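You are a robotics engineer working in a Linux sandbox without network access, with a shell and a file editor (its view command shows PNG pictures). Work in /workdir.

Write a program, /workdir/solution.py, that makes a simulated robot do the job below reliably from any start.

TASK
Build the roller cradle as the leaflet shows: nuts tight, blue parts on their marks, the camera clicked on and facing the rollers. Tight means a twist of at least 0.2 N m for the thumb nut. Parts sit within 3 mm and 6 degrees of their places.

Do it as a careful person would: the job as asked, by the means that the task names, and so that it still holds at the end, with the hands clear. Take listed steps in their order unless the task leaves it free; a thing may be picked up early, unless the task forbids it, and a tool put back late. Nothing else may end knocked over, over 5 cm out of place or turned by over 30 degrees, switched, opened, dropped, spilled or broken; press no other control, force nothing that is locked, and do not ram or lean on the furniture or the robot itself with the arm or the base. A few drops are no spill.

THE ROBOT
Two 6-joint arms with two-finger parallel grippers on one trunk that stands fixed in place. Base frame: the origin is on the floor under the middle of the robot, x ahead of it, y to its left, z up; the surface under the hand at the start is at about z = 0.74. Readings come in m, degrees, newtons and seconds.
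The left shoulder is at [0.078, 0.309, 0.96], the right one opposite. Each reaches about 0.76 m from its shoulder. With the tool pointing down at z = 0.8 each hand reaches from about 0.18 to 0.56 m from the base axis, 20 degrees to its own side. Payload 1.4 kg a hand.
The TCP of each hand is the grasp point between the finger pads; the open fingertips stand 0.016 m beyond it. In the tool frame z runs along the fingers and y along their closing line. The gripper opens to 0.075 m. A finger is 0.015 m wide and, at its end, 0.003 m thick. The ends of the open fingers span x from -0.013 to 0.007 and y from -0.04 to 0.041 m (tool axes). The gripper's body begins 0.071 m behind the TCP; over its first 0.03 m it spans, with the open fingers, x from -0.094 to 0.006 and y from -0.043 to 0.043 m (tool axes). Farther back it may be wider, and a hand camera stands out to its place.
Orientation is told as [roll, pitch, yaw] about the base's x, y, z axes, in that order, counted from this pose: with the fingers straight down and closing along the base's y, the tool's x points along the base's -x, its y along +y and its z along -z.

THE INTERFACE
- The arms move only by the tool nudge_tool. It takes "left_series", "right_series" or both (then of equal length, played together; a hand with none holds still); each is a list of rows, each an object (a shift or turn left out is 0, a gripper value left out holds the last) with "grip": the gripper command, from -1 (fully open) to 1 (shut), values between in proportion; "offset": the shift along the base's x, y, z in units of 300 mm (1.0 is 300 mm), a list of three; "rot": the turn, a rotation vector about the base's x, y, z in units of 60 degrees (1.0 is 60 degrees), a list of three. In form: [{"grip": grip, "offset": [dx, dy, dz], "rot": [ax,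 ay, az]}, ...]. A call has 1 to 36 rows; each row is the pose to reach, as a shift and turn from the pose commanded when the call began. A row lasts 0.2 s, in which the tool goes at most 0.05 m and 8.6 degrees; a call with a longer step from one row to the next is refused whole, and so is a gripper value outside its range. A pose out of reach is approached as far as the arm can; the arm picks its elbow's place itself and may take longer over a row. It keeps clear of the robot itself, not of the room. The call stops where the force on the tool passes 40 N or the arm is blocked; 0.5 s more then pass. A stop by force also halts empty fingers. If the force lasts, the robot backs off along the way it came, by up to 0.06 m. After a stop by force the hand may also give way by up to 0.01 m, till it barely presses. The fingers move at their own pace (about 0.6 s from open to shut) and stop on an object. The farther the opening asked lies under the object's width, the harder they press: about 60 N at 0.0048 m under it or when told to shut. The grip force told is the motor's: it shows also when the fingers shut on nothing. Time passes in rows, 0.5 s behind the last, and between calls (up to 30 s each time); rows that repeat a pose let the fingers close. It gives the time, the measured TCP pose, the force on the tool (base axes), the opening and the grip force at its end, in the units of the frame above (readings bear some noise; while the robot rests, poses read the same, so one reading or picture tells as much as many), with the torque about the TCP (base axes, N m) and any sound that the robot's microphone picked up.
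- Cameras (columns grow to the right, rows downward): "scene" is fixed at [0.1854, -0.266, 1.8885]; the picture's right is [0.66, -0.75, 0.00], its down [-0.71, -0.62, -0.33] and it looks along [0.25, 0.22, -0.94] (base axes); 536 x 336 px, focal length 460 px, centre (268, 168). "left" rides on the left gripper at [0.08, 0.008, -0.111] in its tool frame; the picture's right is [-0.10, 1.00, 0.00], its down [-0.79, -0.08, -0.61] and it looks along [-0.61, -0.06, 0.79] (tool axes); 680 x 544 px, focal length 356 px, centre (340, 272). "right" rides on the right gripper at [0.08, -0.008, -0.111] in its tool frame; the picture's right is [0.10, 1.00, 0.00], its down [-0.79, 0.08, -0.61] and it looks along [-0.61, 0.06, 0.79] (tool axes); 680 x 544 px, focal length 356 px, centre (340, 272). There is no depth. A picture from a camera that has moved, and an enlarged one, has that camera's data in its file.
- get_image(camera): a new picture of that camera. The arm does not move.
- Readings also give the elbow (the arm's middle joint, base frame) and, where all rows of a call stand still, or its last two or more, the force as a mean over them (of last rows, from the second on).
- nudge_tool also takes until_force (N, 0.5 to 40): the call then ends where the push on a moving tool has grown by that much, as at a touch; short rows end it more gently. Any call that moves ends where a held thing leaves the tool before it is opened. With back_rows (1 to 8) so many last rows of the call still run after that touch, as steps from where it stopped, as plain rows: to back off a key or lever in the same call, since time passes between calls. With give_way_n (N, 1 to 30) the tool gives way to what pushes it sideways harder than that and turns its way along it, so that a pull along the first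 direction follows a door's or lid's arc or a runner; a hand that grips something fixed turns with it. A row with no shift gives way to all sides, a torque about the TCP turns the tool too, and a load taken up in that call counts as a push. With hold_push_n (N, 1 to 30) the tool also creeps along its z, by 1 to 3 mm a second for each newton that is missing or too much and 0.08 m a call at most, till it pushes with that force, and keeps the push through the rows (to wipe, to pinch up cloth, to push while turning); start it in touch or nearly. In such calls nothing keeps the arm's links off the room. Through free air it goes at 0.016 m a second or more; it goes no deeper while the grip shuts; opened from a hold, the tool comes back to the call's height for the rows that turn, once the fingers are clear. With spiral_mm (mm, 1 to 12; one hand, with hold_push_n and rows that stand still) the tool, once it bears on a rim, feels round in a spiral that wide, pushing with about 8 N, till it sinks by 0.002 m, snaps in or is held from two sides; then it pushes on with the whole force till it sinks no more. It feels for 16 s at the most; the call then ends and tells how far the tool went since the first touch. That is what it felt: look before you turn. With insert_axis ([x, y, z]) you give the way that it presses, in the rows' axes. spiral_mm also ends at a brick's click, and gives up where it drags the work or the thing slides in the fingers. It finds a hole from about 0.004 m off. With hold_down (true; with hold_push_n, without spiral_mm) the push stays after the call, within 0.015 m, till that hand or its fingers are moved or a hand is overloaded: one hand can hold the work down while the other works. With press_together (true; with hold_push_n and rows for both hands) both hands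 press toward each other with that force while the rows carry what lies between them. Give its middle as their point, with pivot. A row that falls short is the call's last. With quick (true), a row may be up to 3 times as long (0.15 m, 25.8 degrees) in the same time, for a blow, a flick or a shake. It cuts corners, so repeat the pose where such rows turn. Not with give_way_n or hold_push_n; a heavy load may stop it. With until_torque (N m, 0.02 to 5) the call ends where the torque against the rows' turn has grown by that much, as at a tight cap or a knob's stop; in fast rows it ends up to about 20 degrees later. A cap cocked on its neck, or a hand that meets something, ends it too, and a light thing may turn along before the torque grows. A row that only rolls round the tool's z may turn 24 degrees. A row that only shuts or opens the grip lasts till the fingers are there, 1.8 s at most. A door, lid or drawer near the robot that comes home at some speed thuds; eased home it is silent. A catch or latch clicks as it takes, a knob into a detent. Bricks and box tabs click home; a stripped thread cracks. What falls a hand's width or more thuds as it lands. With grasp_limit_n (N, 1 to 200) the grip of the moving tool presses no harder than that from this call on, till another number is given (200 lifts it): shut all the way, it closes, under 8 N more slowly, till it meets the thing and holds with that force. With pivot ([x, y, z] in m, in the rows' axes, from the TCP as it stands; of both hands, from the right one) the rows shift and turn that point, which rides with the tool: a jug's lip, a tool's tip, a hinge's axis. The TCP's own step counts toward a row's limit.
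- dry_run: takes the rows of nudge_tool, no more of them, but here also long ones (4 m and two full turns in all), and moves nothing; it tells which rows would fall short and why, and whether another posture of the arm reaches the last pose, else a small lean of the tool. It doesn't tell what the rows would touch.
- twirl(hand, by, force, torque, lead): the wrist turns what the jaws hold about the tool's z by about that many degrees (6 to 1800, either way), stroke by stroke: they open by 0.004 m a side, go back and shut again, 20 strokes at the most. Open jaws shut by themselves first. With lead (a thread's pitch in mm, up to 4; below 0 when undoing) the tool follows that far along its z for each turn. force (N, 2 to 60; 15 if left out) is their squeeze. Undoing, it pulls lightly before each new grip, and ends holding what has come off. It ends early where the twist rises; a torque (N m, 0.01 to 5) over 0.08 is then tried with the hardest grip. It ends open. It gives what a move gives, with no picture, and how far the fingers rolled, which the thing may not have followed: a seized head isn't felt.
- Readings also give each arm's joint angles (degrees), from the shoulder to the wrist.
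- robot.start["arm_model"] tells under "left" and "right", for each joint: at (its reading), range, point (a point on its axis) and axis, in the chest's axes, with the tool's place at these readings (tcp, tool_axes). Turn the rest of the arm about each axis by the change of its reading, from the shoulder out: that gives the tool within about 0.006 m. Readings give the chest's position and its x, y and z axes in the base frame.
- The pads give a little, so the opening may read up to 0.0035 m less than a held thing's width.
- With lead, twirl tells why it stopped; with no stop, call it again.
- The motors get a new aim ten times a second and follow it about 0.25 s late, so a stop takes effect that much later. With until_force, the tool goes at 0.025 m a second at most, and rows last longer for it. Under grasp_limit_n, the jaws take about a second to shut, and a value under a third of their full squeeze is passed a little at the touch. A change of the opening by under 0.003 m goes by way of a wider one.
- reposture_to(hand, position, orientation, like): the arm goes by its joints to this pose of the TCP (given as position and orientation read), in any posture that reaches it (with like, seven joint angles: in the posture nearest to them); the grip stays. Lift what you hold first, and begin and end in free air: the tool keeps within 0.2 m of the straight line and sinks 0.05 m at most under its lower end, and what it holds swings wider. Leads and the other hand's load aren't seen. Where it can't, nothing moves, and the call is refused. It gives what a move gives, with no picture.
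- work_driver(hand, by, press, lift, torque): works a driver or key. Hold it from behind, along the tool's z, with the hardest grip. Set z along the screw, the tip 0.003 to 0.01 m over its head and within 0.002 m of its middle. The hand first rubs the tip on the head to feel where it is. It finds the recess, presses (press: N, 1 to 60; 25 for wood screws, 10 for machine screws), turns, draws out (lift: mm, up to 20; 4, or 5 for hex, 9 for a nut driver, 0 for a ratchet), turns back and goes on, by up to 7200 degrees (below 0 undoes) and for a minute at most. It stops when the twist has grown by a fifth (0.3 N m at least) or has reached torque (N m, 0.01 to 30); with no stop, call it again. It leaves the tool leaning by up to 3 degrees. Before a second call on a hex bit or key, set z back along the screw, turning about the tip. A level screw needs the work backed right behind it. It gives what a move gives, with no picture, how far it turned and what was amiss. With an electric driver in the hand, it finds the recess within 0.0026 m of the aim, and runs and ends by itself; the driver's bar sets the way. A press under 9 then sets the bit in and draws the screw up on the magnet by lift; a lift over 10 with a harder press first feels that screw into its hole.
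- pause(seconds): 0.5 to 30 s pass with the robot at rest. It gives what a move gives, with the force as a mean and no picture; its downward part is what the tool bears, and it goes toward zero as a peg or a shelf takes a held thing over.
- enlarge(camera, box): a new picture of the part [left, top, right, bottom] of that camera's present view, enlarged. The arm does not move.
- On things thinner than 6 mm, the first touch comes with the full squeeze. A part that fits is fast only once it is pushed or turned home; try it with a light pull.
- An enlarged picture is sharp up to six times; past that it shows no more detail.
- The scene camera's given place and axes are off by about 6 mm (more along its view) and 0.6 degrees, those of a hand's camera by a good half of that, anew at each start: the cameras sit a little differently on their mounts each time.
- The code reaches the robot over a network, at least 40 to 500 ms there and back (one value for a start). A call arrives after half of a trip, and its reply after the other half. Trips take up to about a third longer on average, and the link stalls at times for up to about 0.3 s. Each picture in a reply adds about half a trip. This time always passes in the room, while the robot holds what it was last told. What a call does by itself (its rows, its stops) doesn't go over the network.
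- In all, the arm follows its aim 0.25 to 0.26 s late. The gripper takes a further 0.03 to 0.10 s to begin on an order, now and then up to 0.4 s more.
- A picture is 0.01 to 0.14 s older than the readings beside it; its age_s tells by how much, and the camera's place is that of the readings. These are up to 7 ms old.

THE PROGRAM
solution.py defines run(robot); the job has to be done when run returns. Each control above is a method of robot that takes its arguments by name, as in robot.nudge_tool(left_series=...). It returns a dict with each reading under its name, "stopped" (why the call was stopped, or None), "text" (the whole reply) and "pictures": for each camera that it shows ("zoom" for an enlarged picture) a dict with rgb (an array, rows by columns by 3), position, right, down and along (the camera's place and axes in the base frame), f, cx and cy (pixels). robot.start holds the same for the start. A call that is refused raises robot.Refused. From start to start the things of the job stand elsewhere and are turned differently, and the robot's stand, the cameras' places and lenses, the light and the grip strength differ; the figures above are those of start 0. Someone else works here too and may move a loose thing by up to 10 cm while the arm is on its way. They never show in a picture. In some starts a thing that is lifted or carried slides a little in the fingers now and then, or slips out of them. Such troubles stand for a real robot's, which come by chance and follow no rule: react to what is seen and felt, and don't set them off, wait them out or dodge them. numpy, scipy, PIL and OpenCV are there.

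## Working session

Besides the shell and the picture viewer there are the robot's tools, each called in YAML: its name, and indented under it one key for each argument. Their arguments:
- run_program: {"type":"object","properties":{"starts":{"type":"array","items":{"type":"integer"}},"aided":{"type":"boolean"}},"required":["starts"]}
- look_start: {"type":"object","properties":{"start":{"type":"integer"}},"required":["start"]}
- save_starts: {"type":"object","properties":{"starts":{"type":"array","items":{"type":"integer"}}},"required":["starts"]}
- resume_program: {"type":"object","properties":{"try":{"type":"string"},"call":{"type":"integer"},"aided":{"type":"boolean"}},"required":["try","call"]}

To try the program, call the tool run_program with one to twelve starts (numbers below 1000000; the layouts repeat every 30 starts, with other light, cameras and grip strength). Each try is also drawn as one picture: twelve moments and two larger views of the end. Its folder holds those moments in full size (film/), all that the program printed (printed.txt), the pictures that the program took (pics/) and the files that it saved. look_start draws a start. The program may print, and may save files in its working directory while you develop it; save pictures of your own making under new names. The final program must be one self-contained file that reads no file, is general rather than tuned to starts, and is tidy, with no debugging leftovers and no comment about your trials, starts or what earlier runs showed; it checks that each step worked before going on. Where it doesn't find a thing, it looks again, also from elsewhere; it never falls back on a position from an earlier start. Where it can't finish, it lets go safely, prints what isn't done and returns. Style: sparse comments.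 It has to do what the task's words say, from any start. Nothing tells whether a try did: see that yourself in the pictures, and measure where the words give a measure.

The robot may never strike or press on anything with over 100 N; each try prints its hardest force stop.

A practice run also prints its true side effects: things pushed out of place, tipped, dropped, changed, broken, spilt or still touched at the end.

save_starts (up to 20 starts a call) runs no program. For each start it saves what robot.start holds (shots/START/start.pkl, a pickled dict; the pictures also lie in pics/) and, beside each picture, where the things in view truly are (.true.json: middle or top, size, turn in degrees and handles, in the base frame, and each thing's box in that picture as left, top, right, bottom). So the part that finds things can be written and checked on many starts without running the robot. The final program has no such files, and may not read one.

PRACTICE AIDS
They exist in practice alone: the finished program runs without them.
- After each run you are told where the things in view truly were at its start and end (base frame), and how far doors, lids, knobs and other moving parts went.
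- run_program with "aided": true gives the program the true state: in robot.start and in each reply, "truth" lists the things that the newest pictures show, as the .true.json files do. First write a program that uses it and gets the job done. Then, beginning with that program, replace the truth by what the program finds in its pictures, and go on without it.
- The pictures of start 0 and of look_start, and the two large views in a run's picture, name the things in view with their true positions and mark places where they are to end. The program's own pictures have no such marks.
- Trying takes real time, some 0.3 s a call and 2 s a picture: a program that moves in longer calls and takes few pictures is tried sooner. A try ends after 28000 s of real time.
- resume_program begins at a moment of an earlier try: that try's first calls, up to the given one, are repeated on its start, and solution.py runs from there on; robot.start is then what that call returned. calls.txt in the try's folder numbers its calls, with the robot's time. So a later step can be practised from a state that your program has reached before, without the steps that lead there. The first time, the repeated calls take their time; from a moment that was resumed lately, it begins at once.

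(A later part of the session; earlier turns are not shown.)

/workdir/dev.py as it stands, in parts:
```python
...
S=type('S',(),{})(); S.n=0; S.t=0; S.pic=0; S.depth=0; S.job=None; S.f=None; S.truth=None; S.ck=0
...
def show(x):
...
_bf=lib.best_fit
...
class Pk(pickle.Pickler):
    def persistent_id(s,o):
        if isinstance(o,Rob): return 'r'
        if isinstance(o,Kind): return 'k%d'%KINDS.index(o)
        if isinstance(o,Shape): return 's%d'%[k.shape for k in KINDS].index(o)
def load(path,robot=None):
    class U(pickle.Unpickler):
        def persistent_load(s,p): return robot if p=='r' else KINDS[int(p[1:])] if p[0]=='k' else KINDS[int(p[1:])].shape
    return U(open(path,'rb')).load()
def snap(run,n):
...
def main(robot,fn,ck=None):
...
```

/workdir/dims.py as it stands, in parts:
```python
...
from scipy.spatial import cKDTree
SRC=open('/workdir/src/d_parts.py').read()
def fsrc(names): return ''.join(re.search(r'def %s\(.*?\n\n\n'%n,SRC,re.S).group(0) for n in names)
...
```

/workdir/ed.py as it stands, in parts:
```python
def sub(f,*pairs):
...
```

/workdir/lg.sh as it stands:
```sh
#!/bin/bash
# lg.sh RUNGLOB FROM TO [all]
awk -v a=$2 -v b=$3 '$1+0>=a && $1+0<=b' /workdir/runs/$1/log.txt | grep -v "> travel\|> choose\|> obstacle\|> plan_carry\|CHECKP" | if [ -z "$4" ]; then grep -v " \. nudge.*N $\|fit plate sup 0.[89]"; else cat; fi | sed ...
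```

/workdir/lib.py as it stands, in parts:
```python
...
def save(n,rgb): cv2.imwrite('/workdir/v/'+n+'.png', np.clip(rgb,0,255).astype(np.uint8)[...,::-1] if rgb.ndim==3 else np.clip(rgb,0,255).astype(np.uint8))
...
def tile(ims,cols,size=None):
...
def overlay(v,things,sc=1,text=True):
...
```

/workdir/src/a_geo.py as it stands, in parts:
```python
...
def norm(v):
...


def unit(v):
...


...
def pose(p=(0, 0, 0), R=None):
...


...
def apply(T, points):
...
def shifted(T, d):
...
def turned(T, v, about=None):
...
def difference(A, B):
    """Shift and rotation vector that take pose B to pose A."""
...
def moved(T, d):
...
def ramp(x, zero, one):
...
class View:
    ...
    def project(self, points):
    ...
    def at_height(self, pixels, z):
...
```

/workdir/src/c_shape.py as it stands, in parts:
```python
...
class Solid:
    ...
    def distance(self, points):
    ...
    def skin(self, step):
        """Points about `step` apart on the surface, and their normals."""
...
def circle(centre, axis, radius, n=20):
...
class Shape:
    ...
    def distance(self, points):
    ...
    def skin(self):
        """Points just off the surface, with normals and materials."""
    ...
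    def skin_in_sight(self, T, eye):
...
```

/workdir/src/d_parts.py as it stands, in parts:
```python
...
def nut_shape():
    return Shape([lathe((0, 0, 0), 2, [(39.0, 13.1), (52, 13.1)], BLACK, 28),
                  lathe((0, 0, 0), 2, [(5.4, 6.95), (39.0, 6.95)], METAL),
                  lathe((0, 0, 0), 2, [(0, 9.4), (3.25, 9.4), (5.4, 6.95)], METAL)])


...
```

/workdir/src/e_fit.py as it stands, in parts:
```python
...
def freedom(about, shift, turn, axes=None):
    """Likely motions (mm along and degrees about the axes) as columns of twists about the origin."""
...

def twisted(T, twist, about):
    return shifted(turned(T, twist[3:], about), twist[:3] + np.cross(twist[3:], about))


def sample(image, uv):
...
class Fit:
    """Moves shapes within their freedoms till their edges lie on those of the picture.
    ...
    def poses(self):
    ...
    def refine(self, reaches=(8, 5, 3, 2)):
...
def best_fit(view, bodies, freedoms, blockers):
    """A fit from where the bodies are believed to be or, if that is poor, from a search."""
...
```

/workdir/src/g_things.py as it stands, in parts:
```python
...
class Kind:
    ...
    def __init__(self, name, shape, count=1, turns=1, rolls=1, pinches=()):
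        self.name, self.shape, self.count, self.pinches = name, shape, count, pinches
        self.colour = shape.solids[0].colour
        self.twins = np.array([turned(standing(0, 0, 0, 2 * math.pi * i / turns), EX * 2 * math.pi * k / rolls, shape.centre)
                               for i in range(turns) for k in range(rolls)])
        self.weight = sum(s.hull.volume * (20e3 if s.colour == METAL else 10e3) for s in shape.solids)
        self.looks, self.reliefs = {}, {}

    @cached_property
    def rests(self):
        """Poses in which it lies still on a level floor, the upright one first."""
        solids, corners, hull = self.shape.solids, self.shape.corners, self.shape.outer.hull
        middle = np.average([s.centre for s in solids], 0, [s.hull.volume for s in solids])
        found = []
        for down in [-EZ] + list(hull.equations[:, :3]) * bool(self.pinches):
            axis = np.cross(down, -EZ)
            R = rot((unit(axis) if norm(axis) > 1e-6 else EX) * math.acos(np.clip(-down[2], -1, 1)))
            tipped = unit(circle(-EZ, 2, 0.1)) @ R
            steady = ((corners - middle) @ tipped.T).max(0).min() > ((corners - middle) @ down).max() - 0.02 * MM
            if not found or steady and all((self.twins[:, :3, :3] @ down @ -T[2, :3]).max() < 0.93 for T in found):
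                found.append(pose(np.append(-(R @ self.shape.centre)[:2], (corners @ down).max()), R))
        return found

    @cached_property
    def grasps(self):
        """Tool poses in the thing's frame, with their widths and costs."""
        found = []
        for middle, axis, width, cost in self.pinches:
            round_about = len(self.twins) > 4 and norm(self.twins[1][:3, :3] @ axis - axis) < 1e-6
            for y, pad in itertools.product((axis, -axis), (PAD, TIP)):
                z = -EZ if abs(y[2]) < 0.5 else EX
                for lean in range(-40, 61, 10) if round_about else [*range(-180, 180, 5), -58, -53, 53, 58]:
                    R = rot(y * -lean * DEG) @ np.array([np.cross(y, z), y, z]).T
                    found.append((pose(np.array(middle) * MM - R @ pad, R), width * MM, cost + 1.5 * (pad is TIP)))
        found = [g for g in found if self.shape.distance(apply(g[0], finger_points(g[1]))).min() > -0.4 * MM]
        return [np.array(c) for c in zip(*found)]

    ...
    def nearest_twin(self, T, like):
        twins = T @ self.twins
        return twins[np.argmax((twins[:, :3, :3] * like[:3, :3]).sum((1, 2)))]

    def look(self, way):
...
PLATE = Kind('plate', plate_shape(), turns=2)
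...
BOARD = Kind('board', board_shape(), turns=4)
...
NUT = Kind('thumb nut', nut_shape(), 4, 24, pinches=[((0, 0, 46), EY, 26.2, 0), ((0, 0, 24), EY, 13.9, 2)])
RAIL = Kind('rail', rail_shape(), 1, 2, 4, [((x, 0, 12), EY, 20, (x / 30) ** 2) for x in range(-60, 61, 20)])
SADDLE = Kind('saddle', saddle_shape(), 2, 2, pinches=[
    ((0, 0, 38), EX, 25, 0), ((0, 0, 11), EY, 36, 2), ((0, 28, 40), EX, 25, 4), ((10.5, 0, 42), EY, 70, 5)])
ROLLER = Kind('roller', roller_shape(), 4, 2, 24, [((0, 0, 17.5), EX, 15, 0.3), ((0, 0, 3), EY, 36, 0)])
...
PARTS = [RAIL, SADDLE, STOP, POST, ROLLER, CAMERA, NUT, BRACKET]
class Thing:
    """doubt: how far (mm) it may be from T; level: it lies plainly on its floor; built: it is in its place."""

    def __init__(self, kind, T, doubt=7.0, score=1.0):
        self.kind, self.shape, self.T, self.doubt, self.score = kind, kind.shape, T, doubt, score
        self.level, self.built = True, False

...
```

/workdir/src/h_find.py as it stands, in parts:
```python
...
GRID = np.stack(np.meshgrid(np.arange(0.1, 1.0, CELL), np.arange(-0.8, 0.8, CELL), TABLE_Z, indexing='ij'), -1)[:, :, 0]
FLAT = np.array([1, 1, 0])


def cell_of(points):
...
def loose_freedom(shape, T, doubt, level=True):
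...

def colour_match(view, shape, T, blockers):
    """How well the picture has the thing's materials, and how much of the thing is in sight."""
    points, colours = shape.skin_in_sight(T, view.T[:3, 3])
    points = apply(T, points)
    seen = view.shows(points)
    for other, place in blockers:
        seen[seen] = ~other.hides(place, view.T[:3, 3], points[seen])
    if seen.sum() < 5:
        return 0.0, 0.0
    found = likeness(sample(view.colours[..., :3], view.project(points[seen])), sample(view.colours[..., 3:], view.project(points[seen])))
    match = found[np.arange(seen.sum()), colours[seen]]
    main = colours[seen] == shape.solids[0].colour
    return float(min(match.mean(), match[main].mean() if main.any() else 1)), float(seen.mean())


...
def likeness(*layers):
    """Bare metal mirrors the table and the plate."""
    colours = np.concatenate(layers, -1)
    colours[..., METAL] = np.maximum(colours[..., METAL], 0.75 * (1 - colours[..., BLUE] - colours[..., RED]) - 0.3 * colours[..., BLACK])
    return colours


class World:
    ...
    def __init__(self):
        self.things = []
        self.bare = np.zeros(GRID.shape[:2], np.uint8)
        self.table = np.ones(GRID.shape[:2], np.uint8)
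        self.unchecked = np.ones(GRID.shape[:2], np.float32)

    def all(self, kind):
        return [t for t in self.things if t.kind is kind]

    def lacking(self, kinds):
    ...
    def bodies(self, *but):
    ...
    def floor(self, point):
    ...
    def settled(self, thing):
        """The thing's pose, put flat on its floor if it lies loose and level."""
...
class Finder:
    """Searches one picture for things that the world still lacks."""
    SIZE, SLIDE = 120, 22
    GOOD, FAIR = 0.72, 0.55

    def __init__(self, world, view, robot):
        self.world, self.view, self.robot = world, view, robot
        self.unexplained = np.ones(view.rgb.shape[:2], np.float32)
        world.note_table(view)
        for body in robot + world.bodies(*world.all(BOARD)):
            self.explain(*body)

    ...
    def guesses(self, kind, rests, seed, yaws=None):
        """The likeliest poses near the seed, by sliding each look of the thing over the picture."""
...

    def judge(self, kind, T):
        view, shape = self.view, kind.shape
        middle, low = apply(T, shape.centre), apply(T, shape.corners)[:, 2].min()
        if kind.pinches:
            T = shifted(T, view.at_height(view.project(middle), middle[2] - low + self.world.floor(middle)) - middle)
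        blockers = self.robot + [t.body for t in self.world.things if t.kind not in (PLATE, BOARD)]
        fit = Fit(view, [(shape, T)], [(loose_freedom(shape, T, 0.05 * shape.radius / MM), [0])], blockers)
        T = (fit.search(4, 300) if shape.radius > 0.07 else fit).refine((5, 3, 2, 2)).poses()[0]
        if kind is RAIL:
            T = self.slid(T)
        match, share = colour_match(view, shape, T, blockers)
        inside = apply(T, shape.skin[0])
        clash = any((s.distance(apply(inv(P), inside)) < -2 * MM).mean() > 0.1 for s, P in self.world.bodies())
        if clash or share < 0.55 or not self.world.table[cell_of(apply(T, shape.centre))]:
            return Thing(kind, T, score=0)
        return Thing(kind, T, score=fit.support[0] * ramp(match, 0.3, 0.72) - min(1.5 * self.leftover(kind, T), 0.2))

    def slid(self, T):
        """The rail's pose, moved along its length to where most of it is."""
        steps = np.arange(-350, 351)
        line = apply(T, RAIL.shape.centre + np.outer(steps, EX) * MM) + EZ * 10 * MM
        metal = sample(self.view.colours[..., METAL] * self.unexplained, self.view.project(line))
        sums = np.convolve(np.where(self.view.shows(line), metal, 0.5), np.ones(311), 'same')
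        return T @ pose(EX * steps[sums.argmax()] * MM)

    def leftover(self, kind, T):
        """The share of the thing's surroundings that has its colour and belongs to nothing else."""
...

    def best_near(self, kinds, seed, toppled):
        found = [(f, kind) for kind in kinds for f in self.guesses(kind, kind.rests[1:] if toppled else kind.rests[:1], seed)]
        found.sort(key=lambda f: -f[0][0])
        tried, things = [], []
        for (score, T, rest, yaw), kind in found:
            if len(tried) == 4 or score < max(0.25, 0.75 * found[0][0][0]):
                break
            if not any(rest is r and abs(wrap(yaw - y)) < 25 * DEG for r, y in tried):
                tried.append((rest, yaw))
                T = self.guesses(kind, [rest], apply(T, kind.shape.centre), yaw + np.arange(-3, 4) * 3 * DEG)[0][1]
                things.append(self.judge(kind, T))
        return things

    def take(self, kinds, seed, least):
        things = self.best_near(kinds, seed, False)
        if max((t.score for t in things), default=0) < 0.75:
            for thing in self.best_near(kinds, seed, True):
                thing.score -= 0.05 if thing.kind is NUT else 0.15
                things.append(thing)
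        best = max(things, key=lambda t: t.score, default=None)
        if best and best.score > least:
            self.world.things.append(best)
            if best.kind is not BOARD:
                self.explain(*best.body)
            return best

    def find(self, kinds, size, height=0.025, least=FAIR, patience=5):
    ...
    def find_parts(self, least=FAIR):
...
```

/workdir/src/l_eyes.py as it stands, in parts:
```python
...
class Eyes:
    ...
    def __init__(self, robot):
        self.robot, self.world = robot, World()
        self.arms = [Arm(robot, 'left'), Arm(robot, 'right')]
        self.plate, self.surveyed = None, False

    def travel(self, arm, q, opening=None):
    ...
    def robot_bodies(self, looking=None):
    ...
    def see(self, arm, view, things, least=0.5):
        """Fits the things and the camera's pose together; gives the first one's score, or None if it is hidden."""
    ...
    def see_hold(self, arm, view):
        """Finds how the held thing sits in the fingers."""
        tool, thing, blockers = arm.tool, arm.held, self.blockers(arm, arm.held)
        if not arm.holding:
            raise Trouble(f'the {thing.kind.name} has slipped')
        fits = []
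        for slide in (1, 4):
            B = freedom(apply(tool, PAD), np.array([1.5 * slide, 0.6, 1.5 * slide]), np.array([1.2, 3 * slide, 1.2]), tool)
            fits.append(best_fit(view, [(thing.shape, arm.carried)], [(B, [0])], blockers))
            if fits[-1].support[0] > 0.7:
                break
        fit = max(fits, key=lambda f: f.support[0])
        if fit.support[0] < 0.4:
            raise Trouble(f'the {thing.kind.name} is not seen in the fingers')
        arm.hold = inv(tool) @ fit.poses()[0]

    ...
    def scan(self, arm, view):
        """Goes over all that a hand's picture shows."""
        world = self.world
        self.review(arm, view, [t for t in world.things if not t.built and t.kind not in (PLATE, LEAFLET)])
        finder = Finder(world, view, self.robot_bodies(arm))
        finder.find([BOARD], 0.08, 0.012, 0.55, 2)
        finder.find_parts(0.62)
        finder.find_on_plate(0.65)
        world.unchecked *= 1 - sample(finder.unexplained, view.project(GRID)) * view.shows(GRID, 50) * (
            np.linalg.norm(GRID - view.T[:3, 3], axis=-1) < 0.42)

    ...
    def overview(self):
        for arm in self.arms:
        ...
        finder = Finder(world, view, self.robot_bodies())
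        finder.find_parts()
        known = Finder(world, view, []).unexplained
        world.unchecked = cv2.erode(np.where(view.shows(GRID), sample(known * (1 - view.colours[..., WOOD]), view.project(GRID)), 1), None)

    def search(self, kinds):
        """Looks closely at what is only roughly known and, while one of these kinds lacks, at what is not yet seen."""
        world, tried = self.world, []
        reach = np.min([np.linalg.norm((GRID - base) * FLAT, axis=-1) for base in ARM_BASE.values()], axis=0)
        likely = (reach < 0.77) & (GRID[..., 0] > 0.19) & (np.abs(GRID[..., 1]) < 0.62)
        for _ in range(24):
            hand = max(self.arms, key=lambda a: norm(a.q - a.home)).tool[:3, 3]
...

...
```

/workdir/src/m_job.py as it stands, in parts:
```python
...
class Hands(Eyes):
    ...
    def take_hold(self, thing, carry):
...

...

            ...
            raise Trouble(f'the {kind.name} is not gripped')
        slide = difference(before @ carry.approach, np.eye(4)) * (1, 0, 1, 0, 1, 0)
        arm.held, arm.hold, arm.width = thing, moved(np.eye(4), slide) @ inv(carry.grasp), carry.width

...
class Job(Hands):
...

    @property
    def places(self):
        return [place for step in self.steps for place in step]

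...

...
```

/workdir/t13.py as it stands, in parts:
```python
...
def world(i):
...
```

View /workdir/v/a.png

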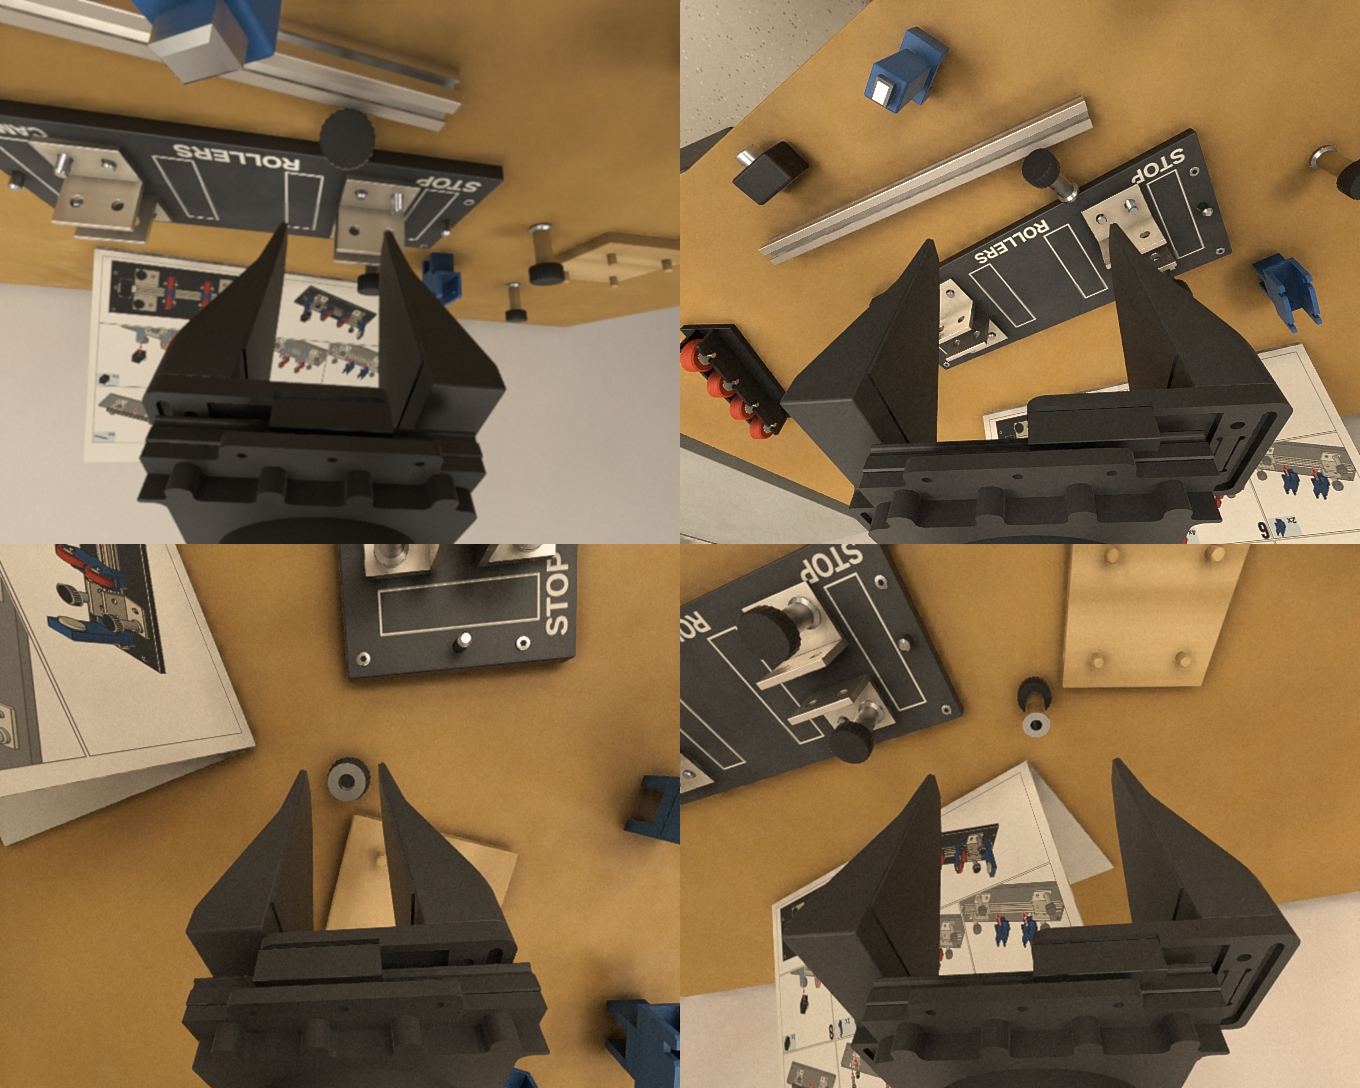

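```bash
cd /workdir && ./edit <<'E'
# things
sub('src/g_things.py',"        self.weight = sum(","        self.axle = EZ * (turns > 4) + EX * (rolls > 4)\n        self.weight = sum(",
"            round_about = len(self.twins) > 4 and norm(self.twins[1][:3, :3] @ axis - axis) < 1e-6\n","",
"if round_about else","if self.axle @ axis else",
"        return twins[np.argmax((twins[:, :3, :3] * like[:3, :3]).sum((1, 2)))]\n",
"""        T = twins[np.argmax((twins[:, :3, :3] * like[:3, :3]).sum((1, 2)))]
        axle = T[:3, :3] @ self.axle
        return turned(T, axle * (axle @ difference(like, T)[3:]))
""",
"    @cached_property\n    def grasps(self):",
'''    @cached_property
    def props(self):
        """Poses in which it leans on something."""
        found = list(self.rests)
        for down in unit(np.random.default_rng(0).normal(size=(300 * bool(self.pinches), 3))):
            if all((self.twins[:, :3, :3] @ down @ -T[2, :3]).max() < (0.98 if self.axle.any() else 0.87) for T in found):
                found.append(self.lying(down))
        return found[len(self.rests):]

    def lying(self, down):
        axis = np.cross(down, -EZ)
        R = rot((unit(axis) if norm(axis) > 1e-6 else EX) * math.acos(np.clip(-down[2], -1, 1)))
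        return pose(np.append(-(R @ self.shape.centre)[:2], (self.shape.corners @ down).max()), R)

    @cached_property
    def grasps(self):''',
("            axis = np.cross(down, -EZ)\n            R = rot((unit","            steady ="),"            tipped = unit(circle(-EZ, 2, 0.1)) @ self.lying(down)[:3, :3]\n",
"found.append(pose(np.append(-(R @ self.shape.centre)[:2], (corners @ down).max()), R))","found.append(self.lying(down))",
"((0, 0, 38), EX, 25, 0), ((0, 0, 11)","((0, 0, 38), EX, 25, 0), ((0, 0, 46), EX, 25, 2), ((0, 0, 11)")
sub('src/d_parts.py',"[(0, 9.4), (3.25, 9.4), (5.4, 6.95)], METAL)])","[(0, 9.4), (3.25, 9.4), (5.4, 6.95)], METAL)], [(circle((0, 0, 0), 2, 3.7), -EZ)])")
sub('src/h_find.py',"match[main].mean() if main.any() else 1","match[main].mean() if main.mean() > 0.3 else 1",
'''"""Bare metal mirrors the table and the plate."""
    colours = np.concatenate(layers, -1)
''','''"""Bare metal mirrors the table and the plate; blue looks black in the shade."""
    colours = np.concatenate(layers, -1)
    colours[..., BLUE] += 0.35 * colours[..., BLACK]
''',
"FLAT = np.array([1, 1, 0])\n","FLAT = np.array([1, 1, 0])\nREACH = np.min([np.linalg.norm((GRID - base) * FLAT, axis=-1) for base in ARM_BASE.values()], axis=0)\n",
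("    def judge(self, kind, T):","    def slid("),'''    def judge(self, kind, T, level):
        view, shape = self.view, kind.shape
        middle, low = apply(T, shape.centre), apply(T, shape.corners)[:, 2].min() - 0.006 * (not level)
        if kind.pinches:
            T = shifted(T, view.at_height(view.project(middle), middle[2] - low + self.world.floor(middle)) - middle)
        blockers = self.robot + [t.body for t in self.world.things if t.kind not in (PLATE, BOARD)]
        freedoms = [(loose_freedom(shape, T, 0.05 * shape.radius / MM), [0])]
        if not level:
            freedoms += [(freedom(apply(T, shape.centre), 0, 10), [0]), (slide(unit(middle - view.T[:3, 3]) * 6), [0])]
        fit = Fit(view, [(shape, T)], freedoms, blockers)
        T = (fit.search(4, 300) if shape.radius > 0.07 or not level else fit).refine((5, 3, 2, 2)).poses()[0]
        if kind is RAIL:
            T = self.slid(T)
        match, share = colour_match(view, shape, T, blockers)
        inside, cell = apply(T, shape.skin[0]), cell_of(apply(T, shape.centre))
        clash = any((s.distance(apply(inv(P), inside)) < -2 * MM).mean() > 0.1 for s, P in self.world.bodies())
        if clash or share < 0.55 or not self.world.table[cell] or kind.pinches and REACH[cell] > 0.85:
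            return Thing(kind, T, score=0)
        return Thing(kind, T, fit.support[0] * ramp(match, 0.3, 0.72) - min(1.5 * self.leftover(kind, T), 0.2), level)

''',
("    def best_near(self, kinds, seed, toppled):","        found.sort"),'''    def best_near(self, kinds, seed, posture):
        """posture: 0 upright, 1 toppled, 2 leaning on something."""
        found = [(f, k) for k in kinds for f in self.guesses(k, (k.rests[:1], k.rests[1:], k.props)[posture], seed)]
''',
"if len(tried) == 4 or","if len(tried) == 4 + 2 * posture or",
"self.judge(kind, T))","self.judge(kind, T, posture < 2))",
("        things = self.best_near(kinds, seed, False)","        best = max(things"),'''        things = []
        for posture in range(self.postures):
            if max((t.score for t in things), default=0) < 0.75:
                for thing in self.best_near(kinds, seed, posture):
                    thing.score -= (0, 0.05, 0.12)[posture] + 0.1 * (posture > 0 and thing.kind is not NUT)
                    things.append(thing)
''',
"        self.world, self.view, self.robot = world, view, robot\n","        self.world, self.view, self.robot = world, view, robot\n        self.postures = 3 if view.T[2, 3] < TABLE_Z + 0.4 else 2\n")
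sub('src/g_things.py',("    def __init__(self, kind, T, doubt=7.0, score=1.0):","    @property\n    def centre"),'''    def __init__(self, kind, T, score=1.0, level=True):
        self.kind, self.shape, self.T, self.score, self.level = kind, kind.shape, T, score, level
        self.doubt, self.built = 7.0, False

''')
sub('src/e_fit.py',"def twisted(T,","def slide(shift):\n    return np.append(shift * MM, np.zeros(3))[:, None]\n\n\ndef twisted(T,")
sub('src/l_eyes.py',("        reach = np.min([np.linalg","        for _ in range(24)"),"        likely = (REACH < 0.77) & (GRID[..., 0] > 0.19) & (np.abs(GRID[..., 1]) < 0.62)\n",
"for slide in (1, 4):","for k in (1, 4):","np.array([1.5 * slide, 0.6, 1.5 * slide]), np.array([1.2, 3 * slide, 1.2])","np.array([1.5 * k, 0.6, 1.5 * k]), np.array([1.2, 3 * k, 1.2])",
"        finder.find_parts()\n","        finder.find_parts(Finder.GOOD)\n        finder.find_parts()\n")
sub('src/m_job.py',"        slide = difference(before @ carry.approach, np.eye(4)) * (1, 0, 1, 0, 1, 0)","        offset = difference(before @ carry.approach, np.eye(4)) * (1, 0, 1, 0, 1, 0)","moved(np.eye(4), slide)","moved(np.eye(4), offset)")
E
cat ed.py | head -30; cat > t21.py <<'E'
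from t20 import *
print([(k.name,len(k.rests),len(k.props)) for k in PARTS], [int(math.degrees(math.acos(T[2,2]))) for T in NUT.props])
ims=[]
for run,n in (('024_start132',469),('024_start124',482),('024_start132',214)):
    job,arm,v=snap(run,n); w=job.world; job.see(arm,v,[job.plate]); old=list(w.things); t0=time.time(); job.scan(arm,v)
    new=[t for t in w.things if t not in old]; print(time.time()-t0,[(show(t),t.score,t.level,t.T[2,:3]) for t in new]); ims.append(overlay(v,new))
    if n==469:
        j2,a2,v2=snap(run,464); j2.see(a2,v2,[j2.plate]); j2.world.things=[t for t in j2.world.things if norm(t.centre-new[0].centre)>.03]; print(j2.see(a2,v2,new),show(new[0]),new[0].T[2,:3]); ims.append(overlay(v2,new))
job,arm,v=snap('024_start124',479); job.see(arm,v,[job.plate]); t=[t for t in job.world.all(NUT) if not t.built]; print(job.see(arm,v,t))
save('a',tile(ims,2))
E
python3 t21.py
```

```text
def sub(f,*pairs):
    f='/workdir/'+f; s=open(f).read()
    for a,b in zip(pairs[::2],pairs[1::2]):
        if isinstance(a,tuple):
            assert s.count(a[0])==1,(f,a[0],s.count(a[0])); i=s.index(a[0]); j=s.index(a[1],i+1) if a[1] else len(s); s=s[:i]+b+s[j:]
        else:
            assert s.count(a)==1,(f,a,s.count(a)); s=s.replace(a,b)
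    open(f,'w').write(s)
[('rail', 2, 3), ('saddle', 5, 10), ('end stop', 8, 20), ('camera post', 4, 10), ('roller', 3, 5), ('camera', 11, 15), ('thumb nut', 3, 8), ('bracket', 5, 24)] [164, 123, 66, 103, 50, 139, 34, 14]
1.0263733863830566 [('<thumb nut [444 115 764]>', np.float64(0.6978828555836274), False, array([-0.2176,  0.2122,  0.9527]))]
0.6105420595141987 <thumb nut [446 114 752]> [-0.3218  0.1395  0.9365]
3.4774668216705322 [('<thumb nut [495 58 788]>', np.float64(0.7145473724958118), False, array([0.4156, 0.3624, 0.8342]))]
5.630620956420898 []
0.19684121180127045
```

View /workdir/v/a.png

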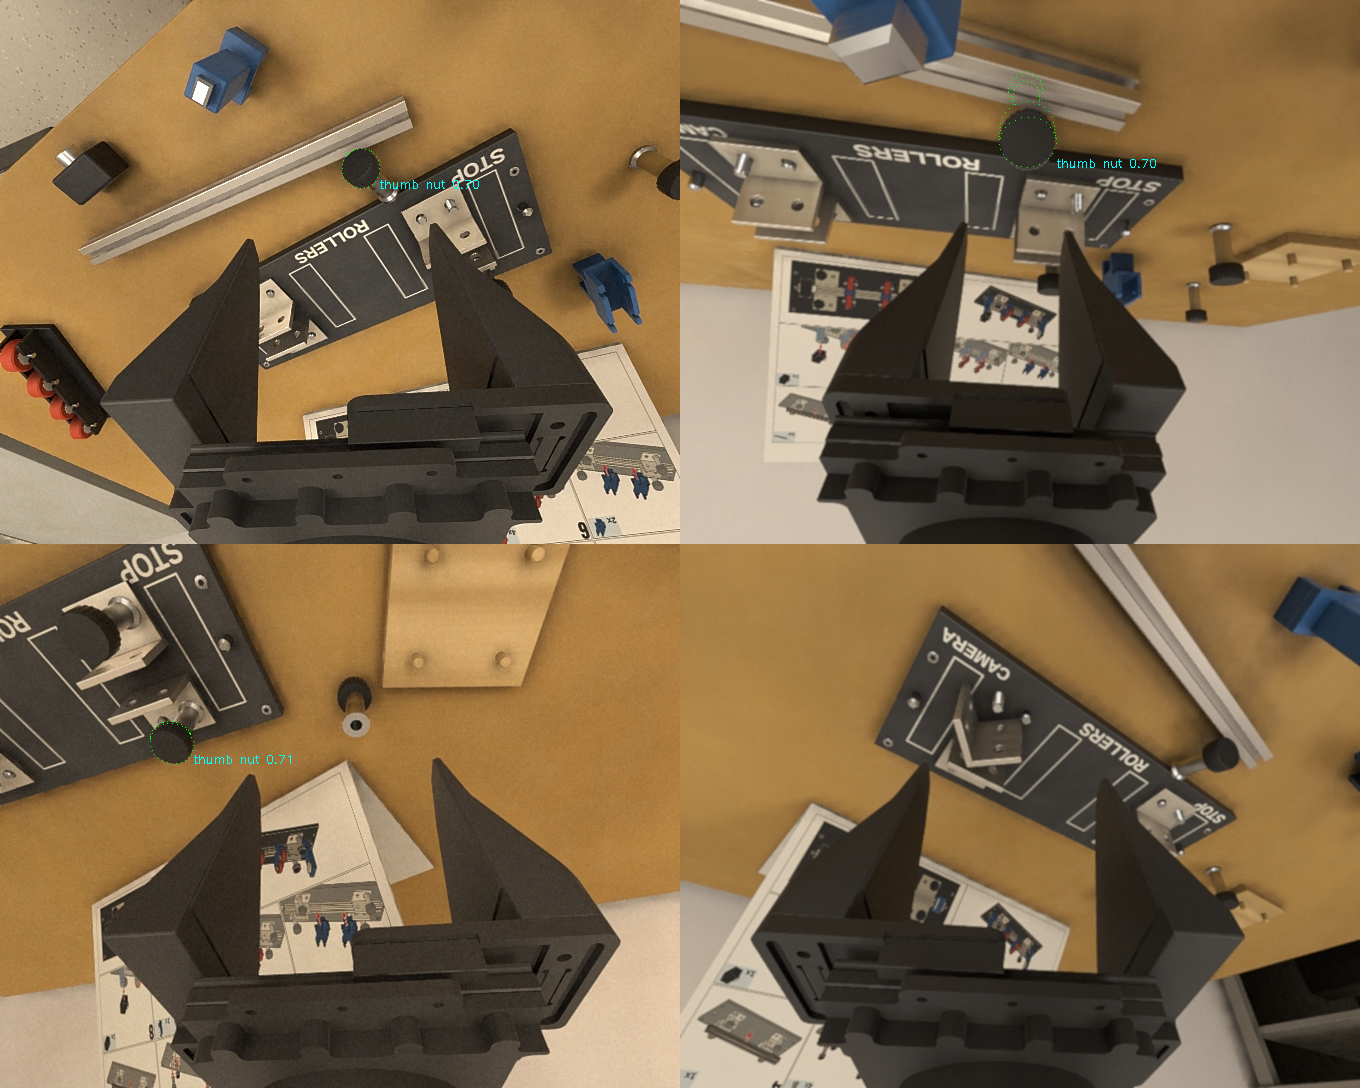

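```bash
cd /workdir && cat > t22.py <<'E'
from t20 import *
job,arm,v=snap('024_start124',479); job.see(arm,v,[job.plate]); t=[t for t in job.world.all(NUT) if not t.built][0]
bl=job.blockers(arm,t); T=job.world.settled(t); fit=_bf(v,[(t.shape,T)],[(loose_freedom(t.shape,T,3),[0])],bl) if 0 else lib.best_fit(v,[(t.shape,T)],[(loose_freedom(t.shape,T,3),[0])],bl); T=fit.poses()[0]
p,c=t.shape.skin_in_sight(T,v.T[:3,3]); print(fit.support,colour_match(v,t.shape,T,bl)); uv=v.project(apply(T,p)); print(np.c_[c,p*1e3,sample(v.colours[...,:3],uv),sample(v.colours[...,3:],uv)].round(1))
E
python3 t22.py; W=150 ./lg.sh 024_start132 214 285 | grep -v "fit [nsrcpb][uatoa]\|settle" | head -30
```

```text
[0.9051] (0.3286978006362915, 1.0)
[[  2.  -12.   -2.3  38.8   0.    0.    0.7   0.2   0.    0. ]
 [  2.  -12.2   2.4  38.8   0.    0.    0.3   0.3   0.    0. ]
 [  2.   -8.5  -8.6  38.8   0.1   0.    0.6   0.1   0.    0. ]
 [  2.   -8.3   8.1  38.8   0.    0.    1.    0.    0.    0. ]
 [  2.   -5.6  11.7  38.8   0.    0.    0.    0.2   0.    0. ]
 [  2.   -2.9  12.6  38.8   0.    0.    0.    0.    0.    0. ]
 [  2.    2.9  12.6  38.8   0.5   0.    0.    0.    0.    0. ]
 [  2.    7.8   8.4  38.8   0.    0.    0.4   0.6   0.    0. ]
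 [  2.    5.8  11.5  38.8   0.2   0.    0.    0.    0.    0. ]
 [  3.   -6.1  -5.9  -0.2   0.    0.    0.    1.    0.    0. ]
 [  3.   -8.   -2.6  -0.2   0.    0.    0.    1.    0.    0. ]
 [  3.   -8.1   3.1  -0.2   0.    0.    0.    1.    0.    0. ]
 [  3.   -6.    6.7  -0.2   0.    0.    0.    1.    0.    0. ]
 [  3.   -2.4  -7.9  -0.2   0.    0.    0.    1.    0.    0. ]
 [  3.   -2.2  -1.4  -0.2   0.    0.    1.    0.    0.    0. ]
 [  3.   -2.    2.1  -0.2   0.    0.    1.    0.    0.    0. ]
 [  3.   -2.8   8.1  -0.2   0.    0.    0.    1.    0.    0. ]
 [  3.    2.6  -7.9  -0.2   0.    0.    0.    1.    0.    0. ]
 [  3.    2.6  -1.7  -0.2   0.    0.    0.9   0.1   0.    0. ]
 [  3.    2.6   3.5  -0.2   0.    0.    0.1   0.9   0.    0. ]
 [  3.    2.8   8.5  -0.2   0.    0.    0.    1.    0.    0. ]
 [  3.    6.2  -5.7  -0.2   0.    0.    0.    1.    0.    0. ]
 [  3.    8.2  -2.6  -0.2   0.    0.    0.    1.    0.    0. ]
 [  3.    8.4   2.7  -0.2   0.    0.    0.    1.    0.    0. ]
 [  3.    6.3   6.7  -0.2   0.    0.    0.    1.    0.    0. ]]
 214 376.6 > overview
 225 385.8 > search
 225 385.8 > scan_at
 226 395.0 . repos l 0 [97.5 524.1 1029.1] F [0 0 1] Tz -0.05 gap 19.7 0N 
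 228 400.2 > scan_at
 230 406.7 > scan_at
 232 413.4 > scan_at
 234 418.5 fit plate sup 0.63 seen 79 d [-0.1 -0.1 -0.1 -0.0 0.0 0.0] x2 1
 234 418.5 > scan_at
 236 424.8 . repos r 0 [96.7 -522.4 1037.4] F [0 -1 0] Tz 0.01 gap 74.6 0N 
 238 430.7 fit bracket sup 0.75 seen 75 d [-0.2 -0.3 0.5 0.0 0.3 -0.3] x2 1
 238 430.7 < search cpu 8
 238 430.7 < recover cpu 13
 238 430.7 > advance <at bracket [95 -30]>
 238 430.7 < choose <bracket [519 -56 777]> 
 238 430.7 < plan_carry <carry right 6.3 w4 o20 lean -35 to [519 -42 752]> cpu 14
 238 430.7 > pick <bracket [519 -56 777]> <carry right 6.3 w4 o20 lean -35 to [519 -42 752]>
 240 451.3 fit bracket sup 0.79 seen 85 d [-0.0 0.1 -0.2 0.3 0.2 -0.4] x2 1
 245 458.6 fit bracket sup 0.72 seen 132 d [-0.1 0.0 -1.0 -0.4 0.9 0.0] x2 8
 250 465.4 fit bracket sup 0.75 seen 132 d [-0.2 -1.1 0.2 -1.2 1.5 0.1] x2 5
 250 465.4 > seat right <at bracket [95 -30]>
 251 472.6 > insert right <at bracket [95 -30]> 0
 251 472.6 > align right 0.019
 252 472.6 fit bracket sup 0.75 seen 115 d [0.6 -0.6 0.1 0.2 0.2 -2.8] x2 8
 257 480.2 . repos r 0 [532.8 -51.6 809.8] F [-0 0 0] Tz 0.02 gap 3.9 50N 
 261 484.4 fit bracket sup 0.75 seen 115 d [0.0 -0.1 0.0 -0.1 -0.0 -0.0] x2 0
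 264 487.8 fit bracket sup 0.78 seen 115 d [-0.0 0.2 -0.0 0.0 0.0 -0.0] x2 0
 267 491.2 fit bracket sup 0.75 seen 115 d [-0.1 0.1 -0.0 -0.1 0.1 0.1] x2 0
 279 507.6 > press right
 280 509.1 < press -4.114e-05 
```

```bash
cd /workdir && ./edit <<'E'
sub('src/h_find.py',"def colour_match(view, shape, T, blockers):","def colour_match(view, shape, T, blockers, strict=False):",
"match[main].mean() if main.mean() > 0.3 else 1","match[main].mean() if strict and main.mean() > 0.25 else 1",
'"""Searches one picture for things that the world still lacks."""','"""Searches one picture for things that the world still lacks; other pictures, each with the robot in it, bear witness."""',
("    def __init__(self, world, view, robot):","        self.unexplained = np.ones"),'''    def __init__(self, world, view, robot, witnesses=()):
        self.world, self.view, self.robot, self.witnesses = world, view, robot, witnesses
''',
("    def judge(self, kind, T, level):","    def slid("),'''    def judge(self, kind, T, level):
        world, shape, eye = self.world, kind.shape, self.view.T[:3, 3]
        middle, low = apply(T, shape.centre), apply(T, shape.corners)[:, 2].min() - 0.004 * (not level)
        if kind.pinches:
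            T = shifted(T, self.view.at_height(self.view.project(middle), middle[2] - low + world.floor(middle)) - middle)
        others = [t.body for t in world.things if t.kind not in (PLATE, BOARD)]
        views = [(self.view, self.robot)] + [(view, robot) for view, robot in self.witnesses if 0.05 < norm(view.T[:3, 3] - eye) and shape.radius < 0.07
                                             and norm(view.T[:3, 3] - middle) < 0.42 and colour_match(view, shape, T, robot + others)[1] > 0.55]
        B = loose_freedom(shape, T, 0.05 * shape.radius / MM)
        if not level:
            B = np.hstack([B, freedom(apply(T, shape.centre), 0, 10), slide(unit(middle - eye) * 6)])
        scores = {}
        for view, robot in views * min(len(views), 2):
            fit = Fit(view, [(shape, T)], [(B, [0])], robot + others)
            rough = view not in scores and (scores or shape.radius > 0.07 or not level)
            T = (fit.search(4, 300) if rough else fit).refine((5, 3, 2, 2)).poses()[0]
            T = self.slid(T) if kind is RAIL else T
            match, share = colour_match(view, shape, T, robot + others, True)
            scores[view] = fit.support[0] * ramp(match, 0.3, 0.72) * (share > 0.5)
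            B = np.hstack([B @ np.linalg.cholesky(fit.cov), loose_freedom(shape, T, 1.2, level), slide(unit(middle - view.T[:3, 3]) * 4 * (not level))])
        inside, cell = apply(T, shape.skin[0]), cell_of(apply(T, shape.centre))
        clash = inside[:, 2].min() < TABLE_Z - 6 * MM and not level or any(
            (s.distance(apply(inv(P), inside)) < -2 * MM).mean() > 0.1 for s, P in world.bodies())
        if clash or not world.table[cell] or kind.pinches and REACH[cell] > 0.85 or not level and len(views) < 2:
            return Thing(kind, T, 0)
        return Thing(kind, T, np.mean(list(scores.values())) - min(1.5 * self.leftover(kind, T), 0.2), level)

''',
"for posture in range(self.postures):","for posture in range(3 if self.witnesses else 2):",
"(0, 0.05, 0.12)[posture] + 0.1 * (posture > 0 and thing.kind is not NUT)","(posture > 0) * (0.05 if thing.kind is NUT or self.witnesses else 0.15)")
sub('src/l_eyes.py',"        finder = Finder(world, view, self.robot_bodies(arm))\n        finder.find([BOARD]","        finder = Finder(world, view, self.robot_bodies(arm), self.recent)\n        self.recent = self.recent[-2:] + [(view, finder.robot)]\n        finder.find([BOARD]",
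"        self.plate, self.surveyed = None, False\n","        self.plate, self.surveyed, self.recent = None, False, []\n")
sub('dev.py',"        if isinstance(o,Rob): return 'r'\n","        if isinstance(o,Rob): return 'r'\n        if o is getattr(S.job,'recent',0): return 'e'\n","return robot if p=='r' else","return [] if p=='e' else robot if p=='r' else")
E
cat > t21.py <<'E'
from t20 import *
ims=[]
for run,n in (('024_start132',469),('024_start124',482),('024_start132',214)):
    fs=[k for k in sorted(int(f[-8:-4]) for f in glob.glob('runs/%s/s/*.pkl'%run)) if k>=n][:7]; rec=[]
    w0=None
    for n in fs:
        job,arm,v=snap(run,n); w0=job.world=w0 or job.world; w=w0; job.plate=w.all(PLATE)[0]; job.recent=rec; job.see(arm,v,[job.plate]); old=list(w.things); t0=time.time(); job.scan(arm,v); rec=job.recent
        new=[t for t in w.things if t not in old]; print(n,v.T[:3,3],'%.1f'%(time.time()-t0),[(show(t),t.score,t.level,t.T[2,:3]) for t in new],[k.name for k in w.lacking(PARTS)]); 
        if new: ims+=[overlay(x,new) for x,_ in rec]
        if not w.lacking(PARTS): break
save('a',tile(ims,3,(500,400)))
E
python3 t21.py
```

```text
469 [0.3499 0.1571 1.0279] 3.9 [] ['thumb nut']
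483 [0.3471 0.1571 1.0292] 10.4 [] ['thumb nut']
487 [ 0.4085 -0.0264  0.8819] 1.8 [('<thumb nut [461 117 758]>', np.float64(0.6206591446975254), False, array([-0.586 , -0.6288,  0.5111]))] []
482 [0.405  0.2179 1.0136] 2.0 [] ['saddle', 'thumb nut']
498 [0.35   0.3772 1.037 ] 1.0 [('<saddle [453 410 766]>', np.float64(0.9358496118593022), True, array([ 0.    , -0.0029,  1.    ])), ('<thumb nut [529 188 763]>', np.float64(0.7554935037511412), False, array([-0.0024,  0.0054, -1.    ]))] []
214 [ 0.3844 -0.1192  1.0027] 2.2 [] ['bracket']
228 [0.3353 0.1614 1.0232] 4.2 [] ['bracket']
230 [0.4519 0.3895 0.9585] 4.9 [] ['bracket']
232 [0.226  0.4884 1.0179] 3.2 [] ['bracket']
234 [0.213  0.288  1.0199] 0.5 [('<bracket [519 -55 777]>', np.float64(0.7860448969905052), True, array([-1.    ,  0.0046,  0.0002]))] []
```

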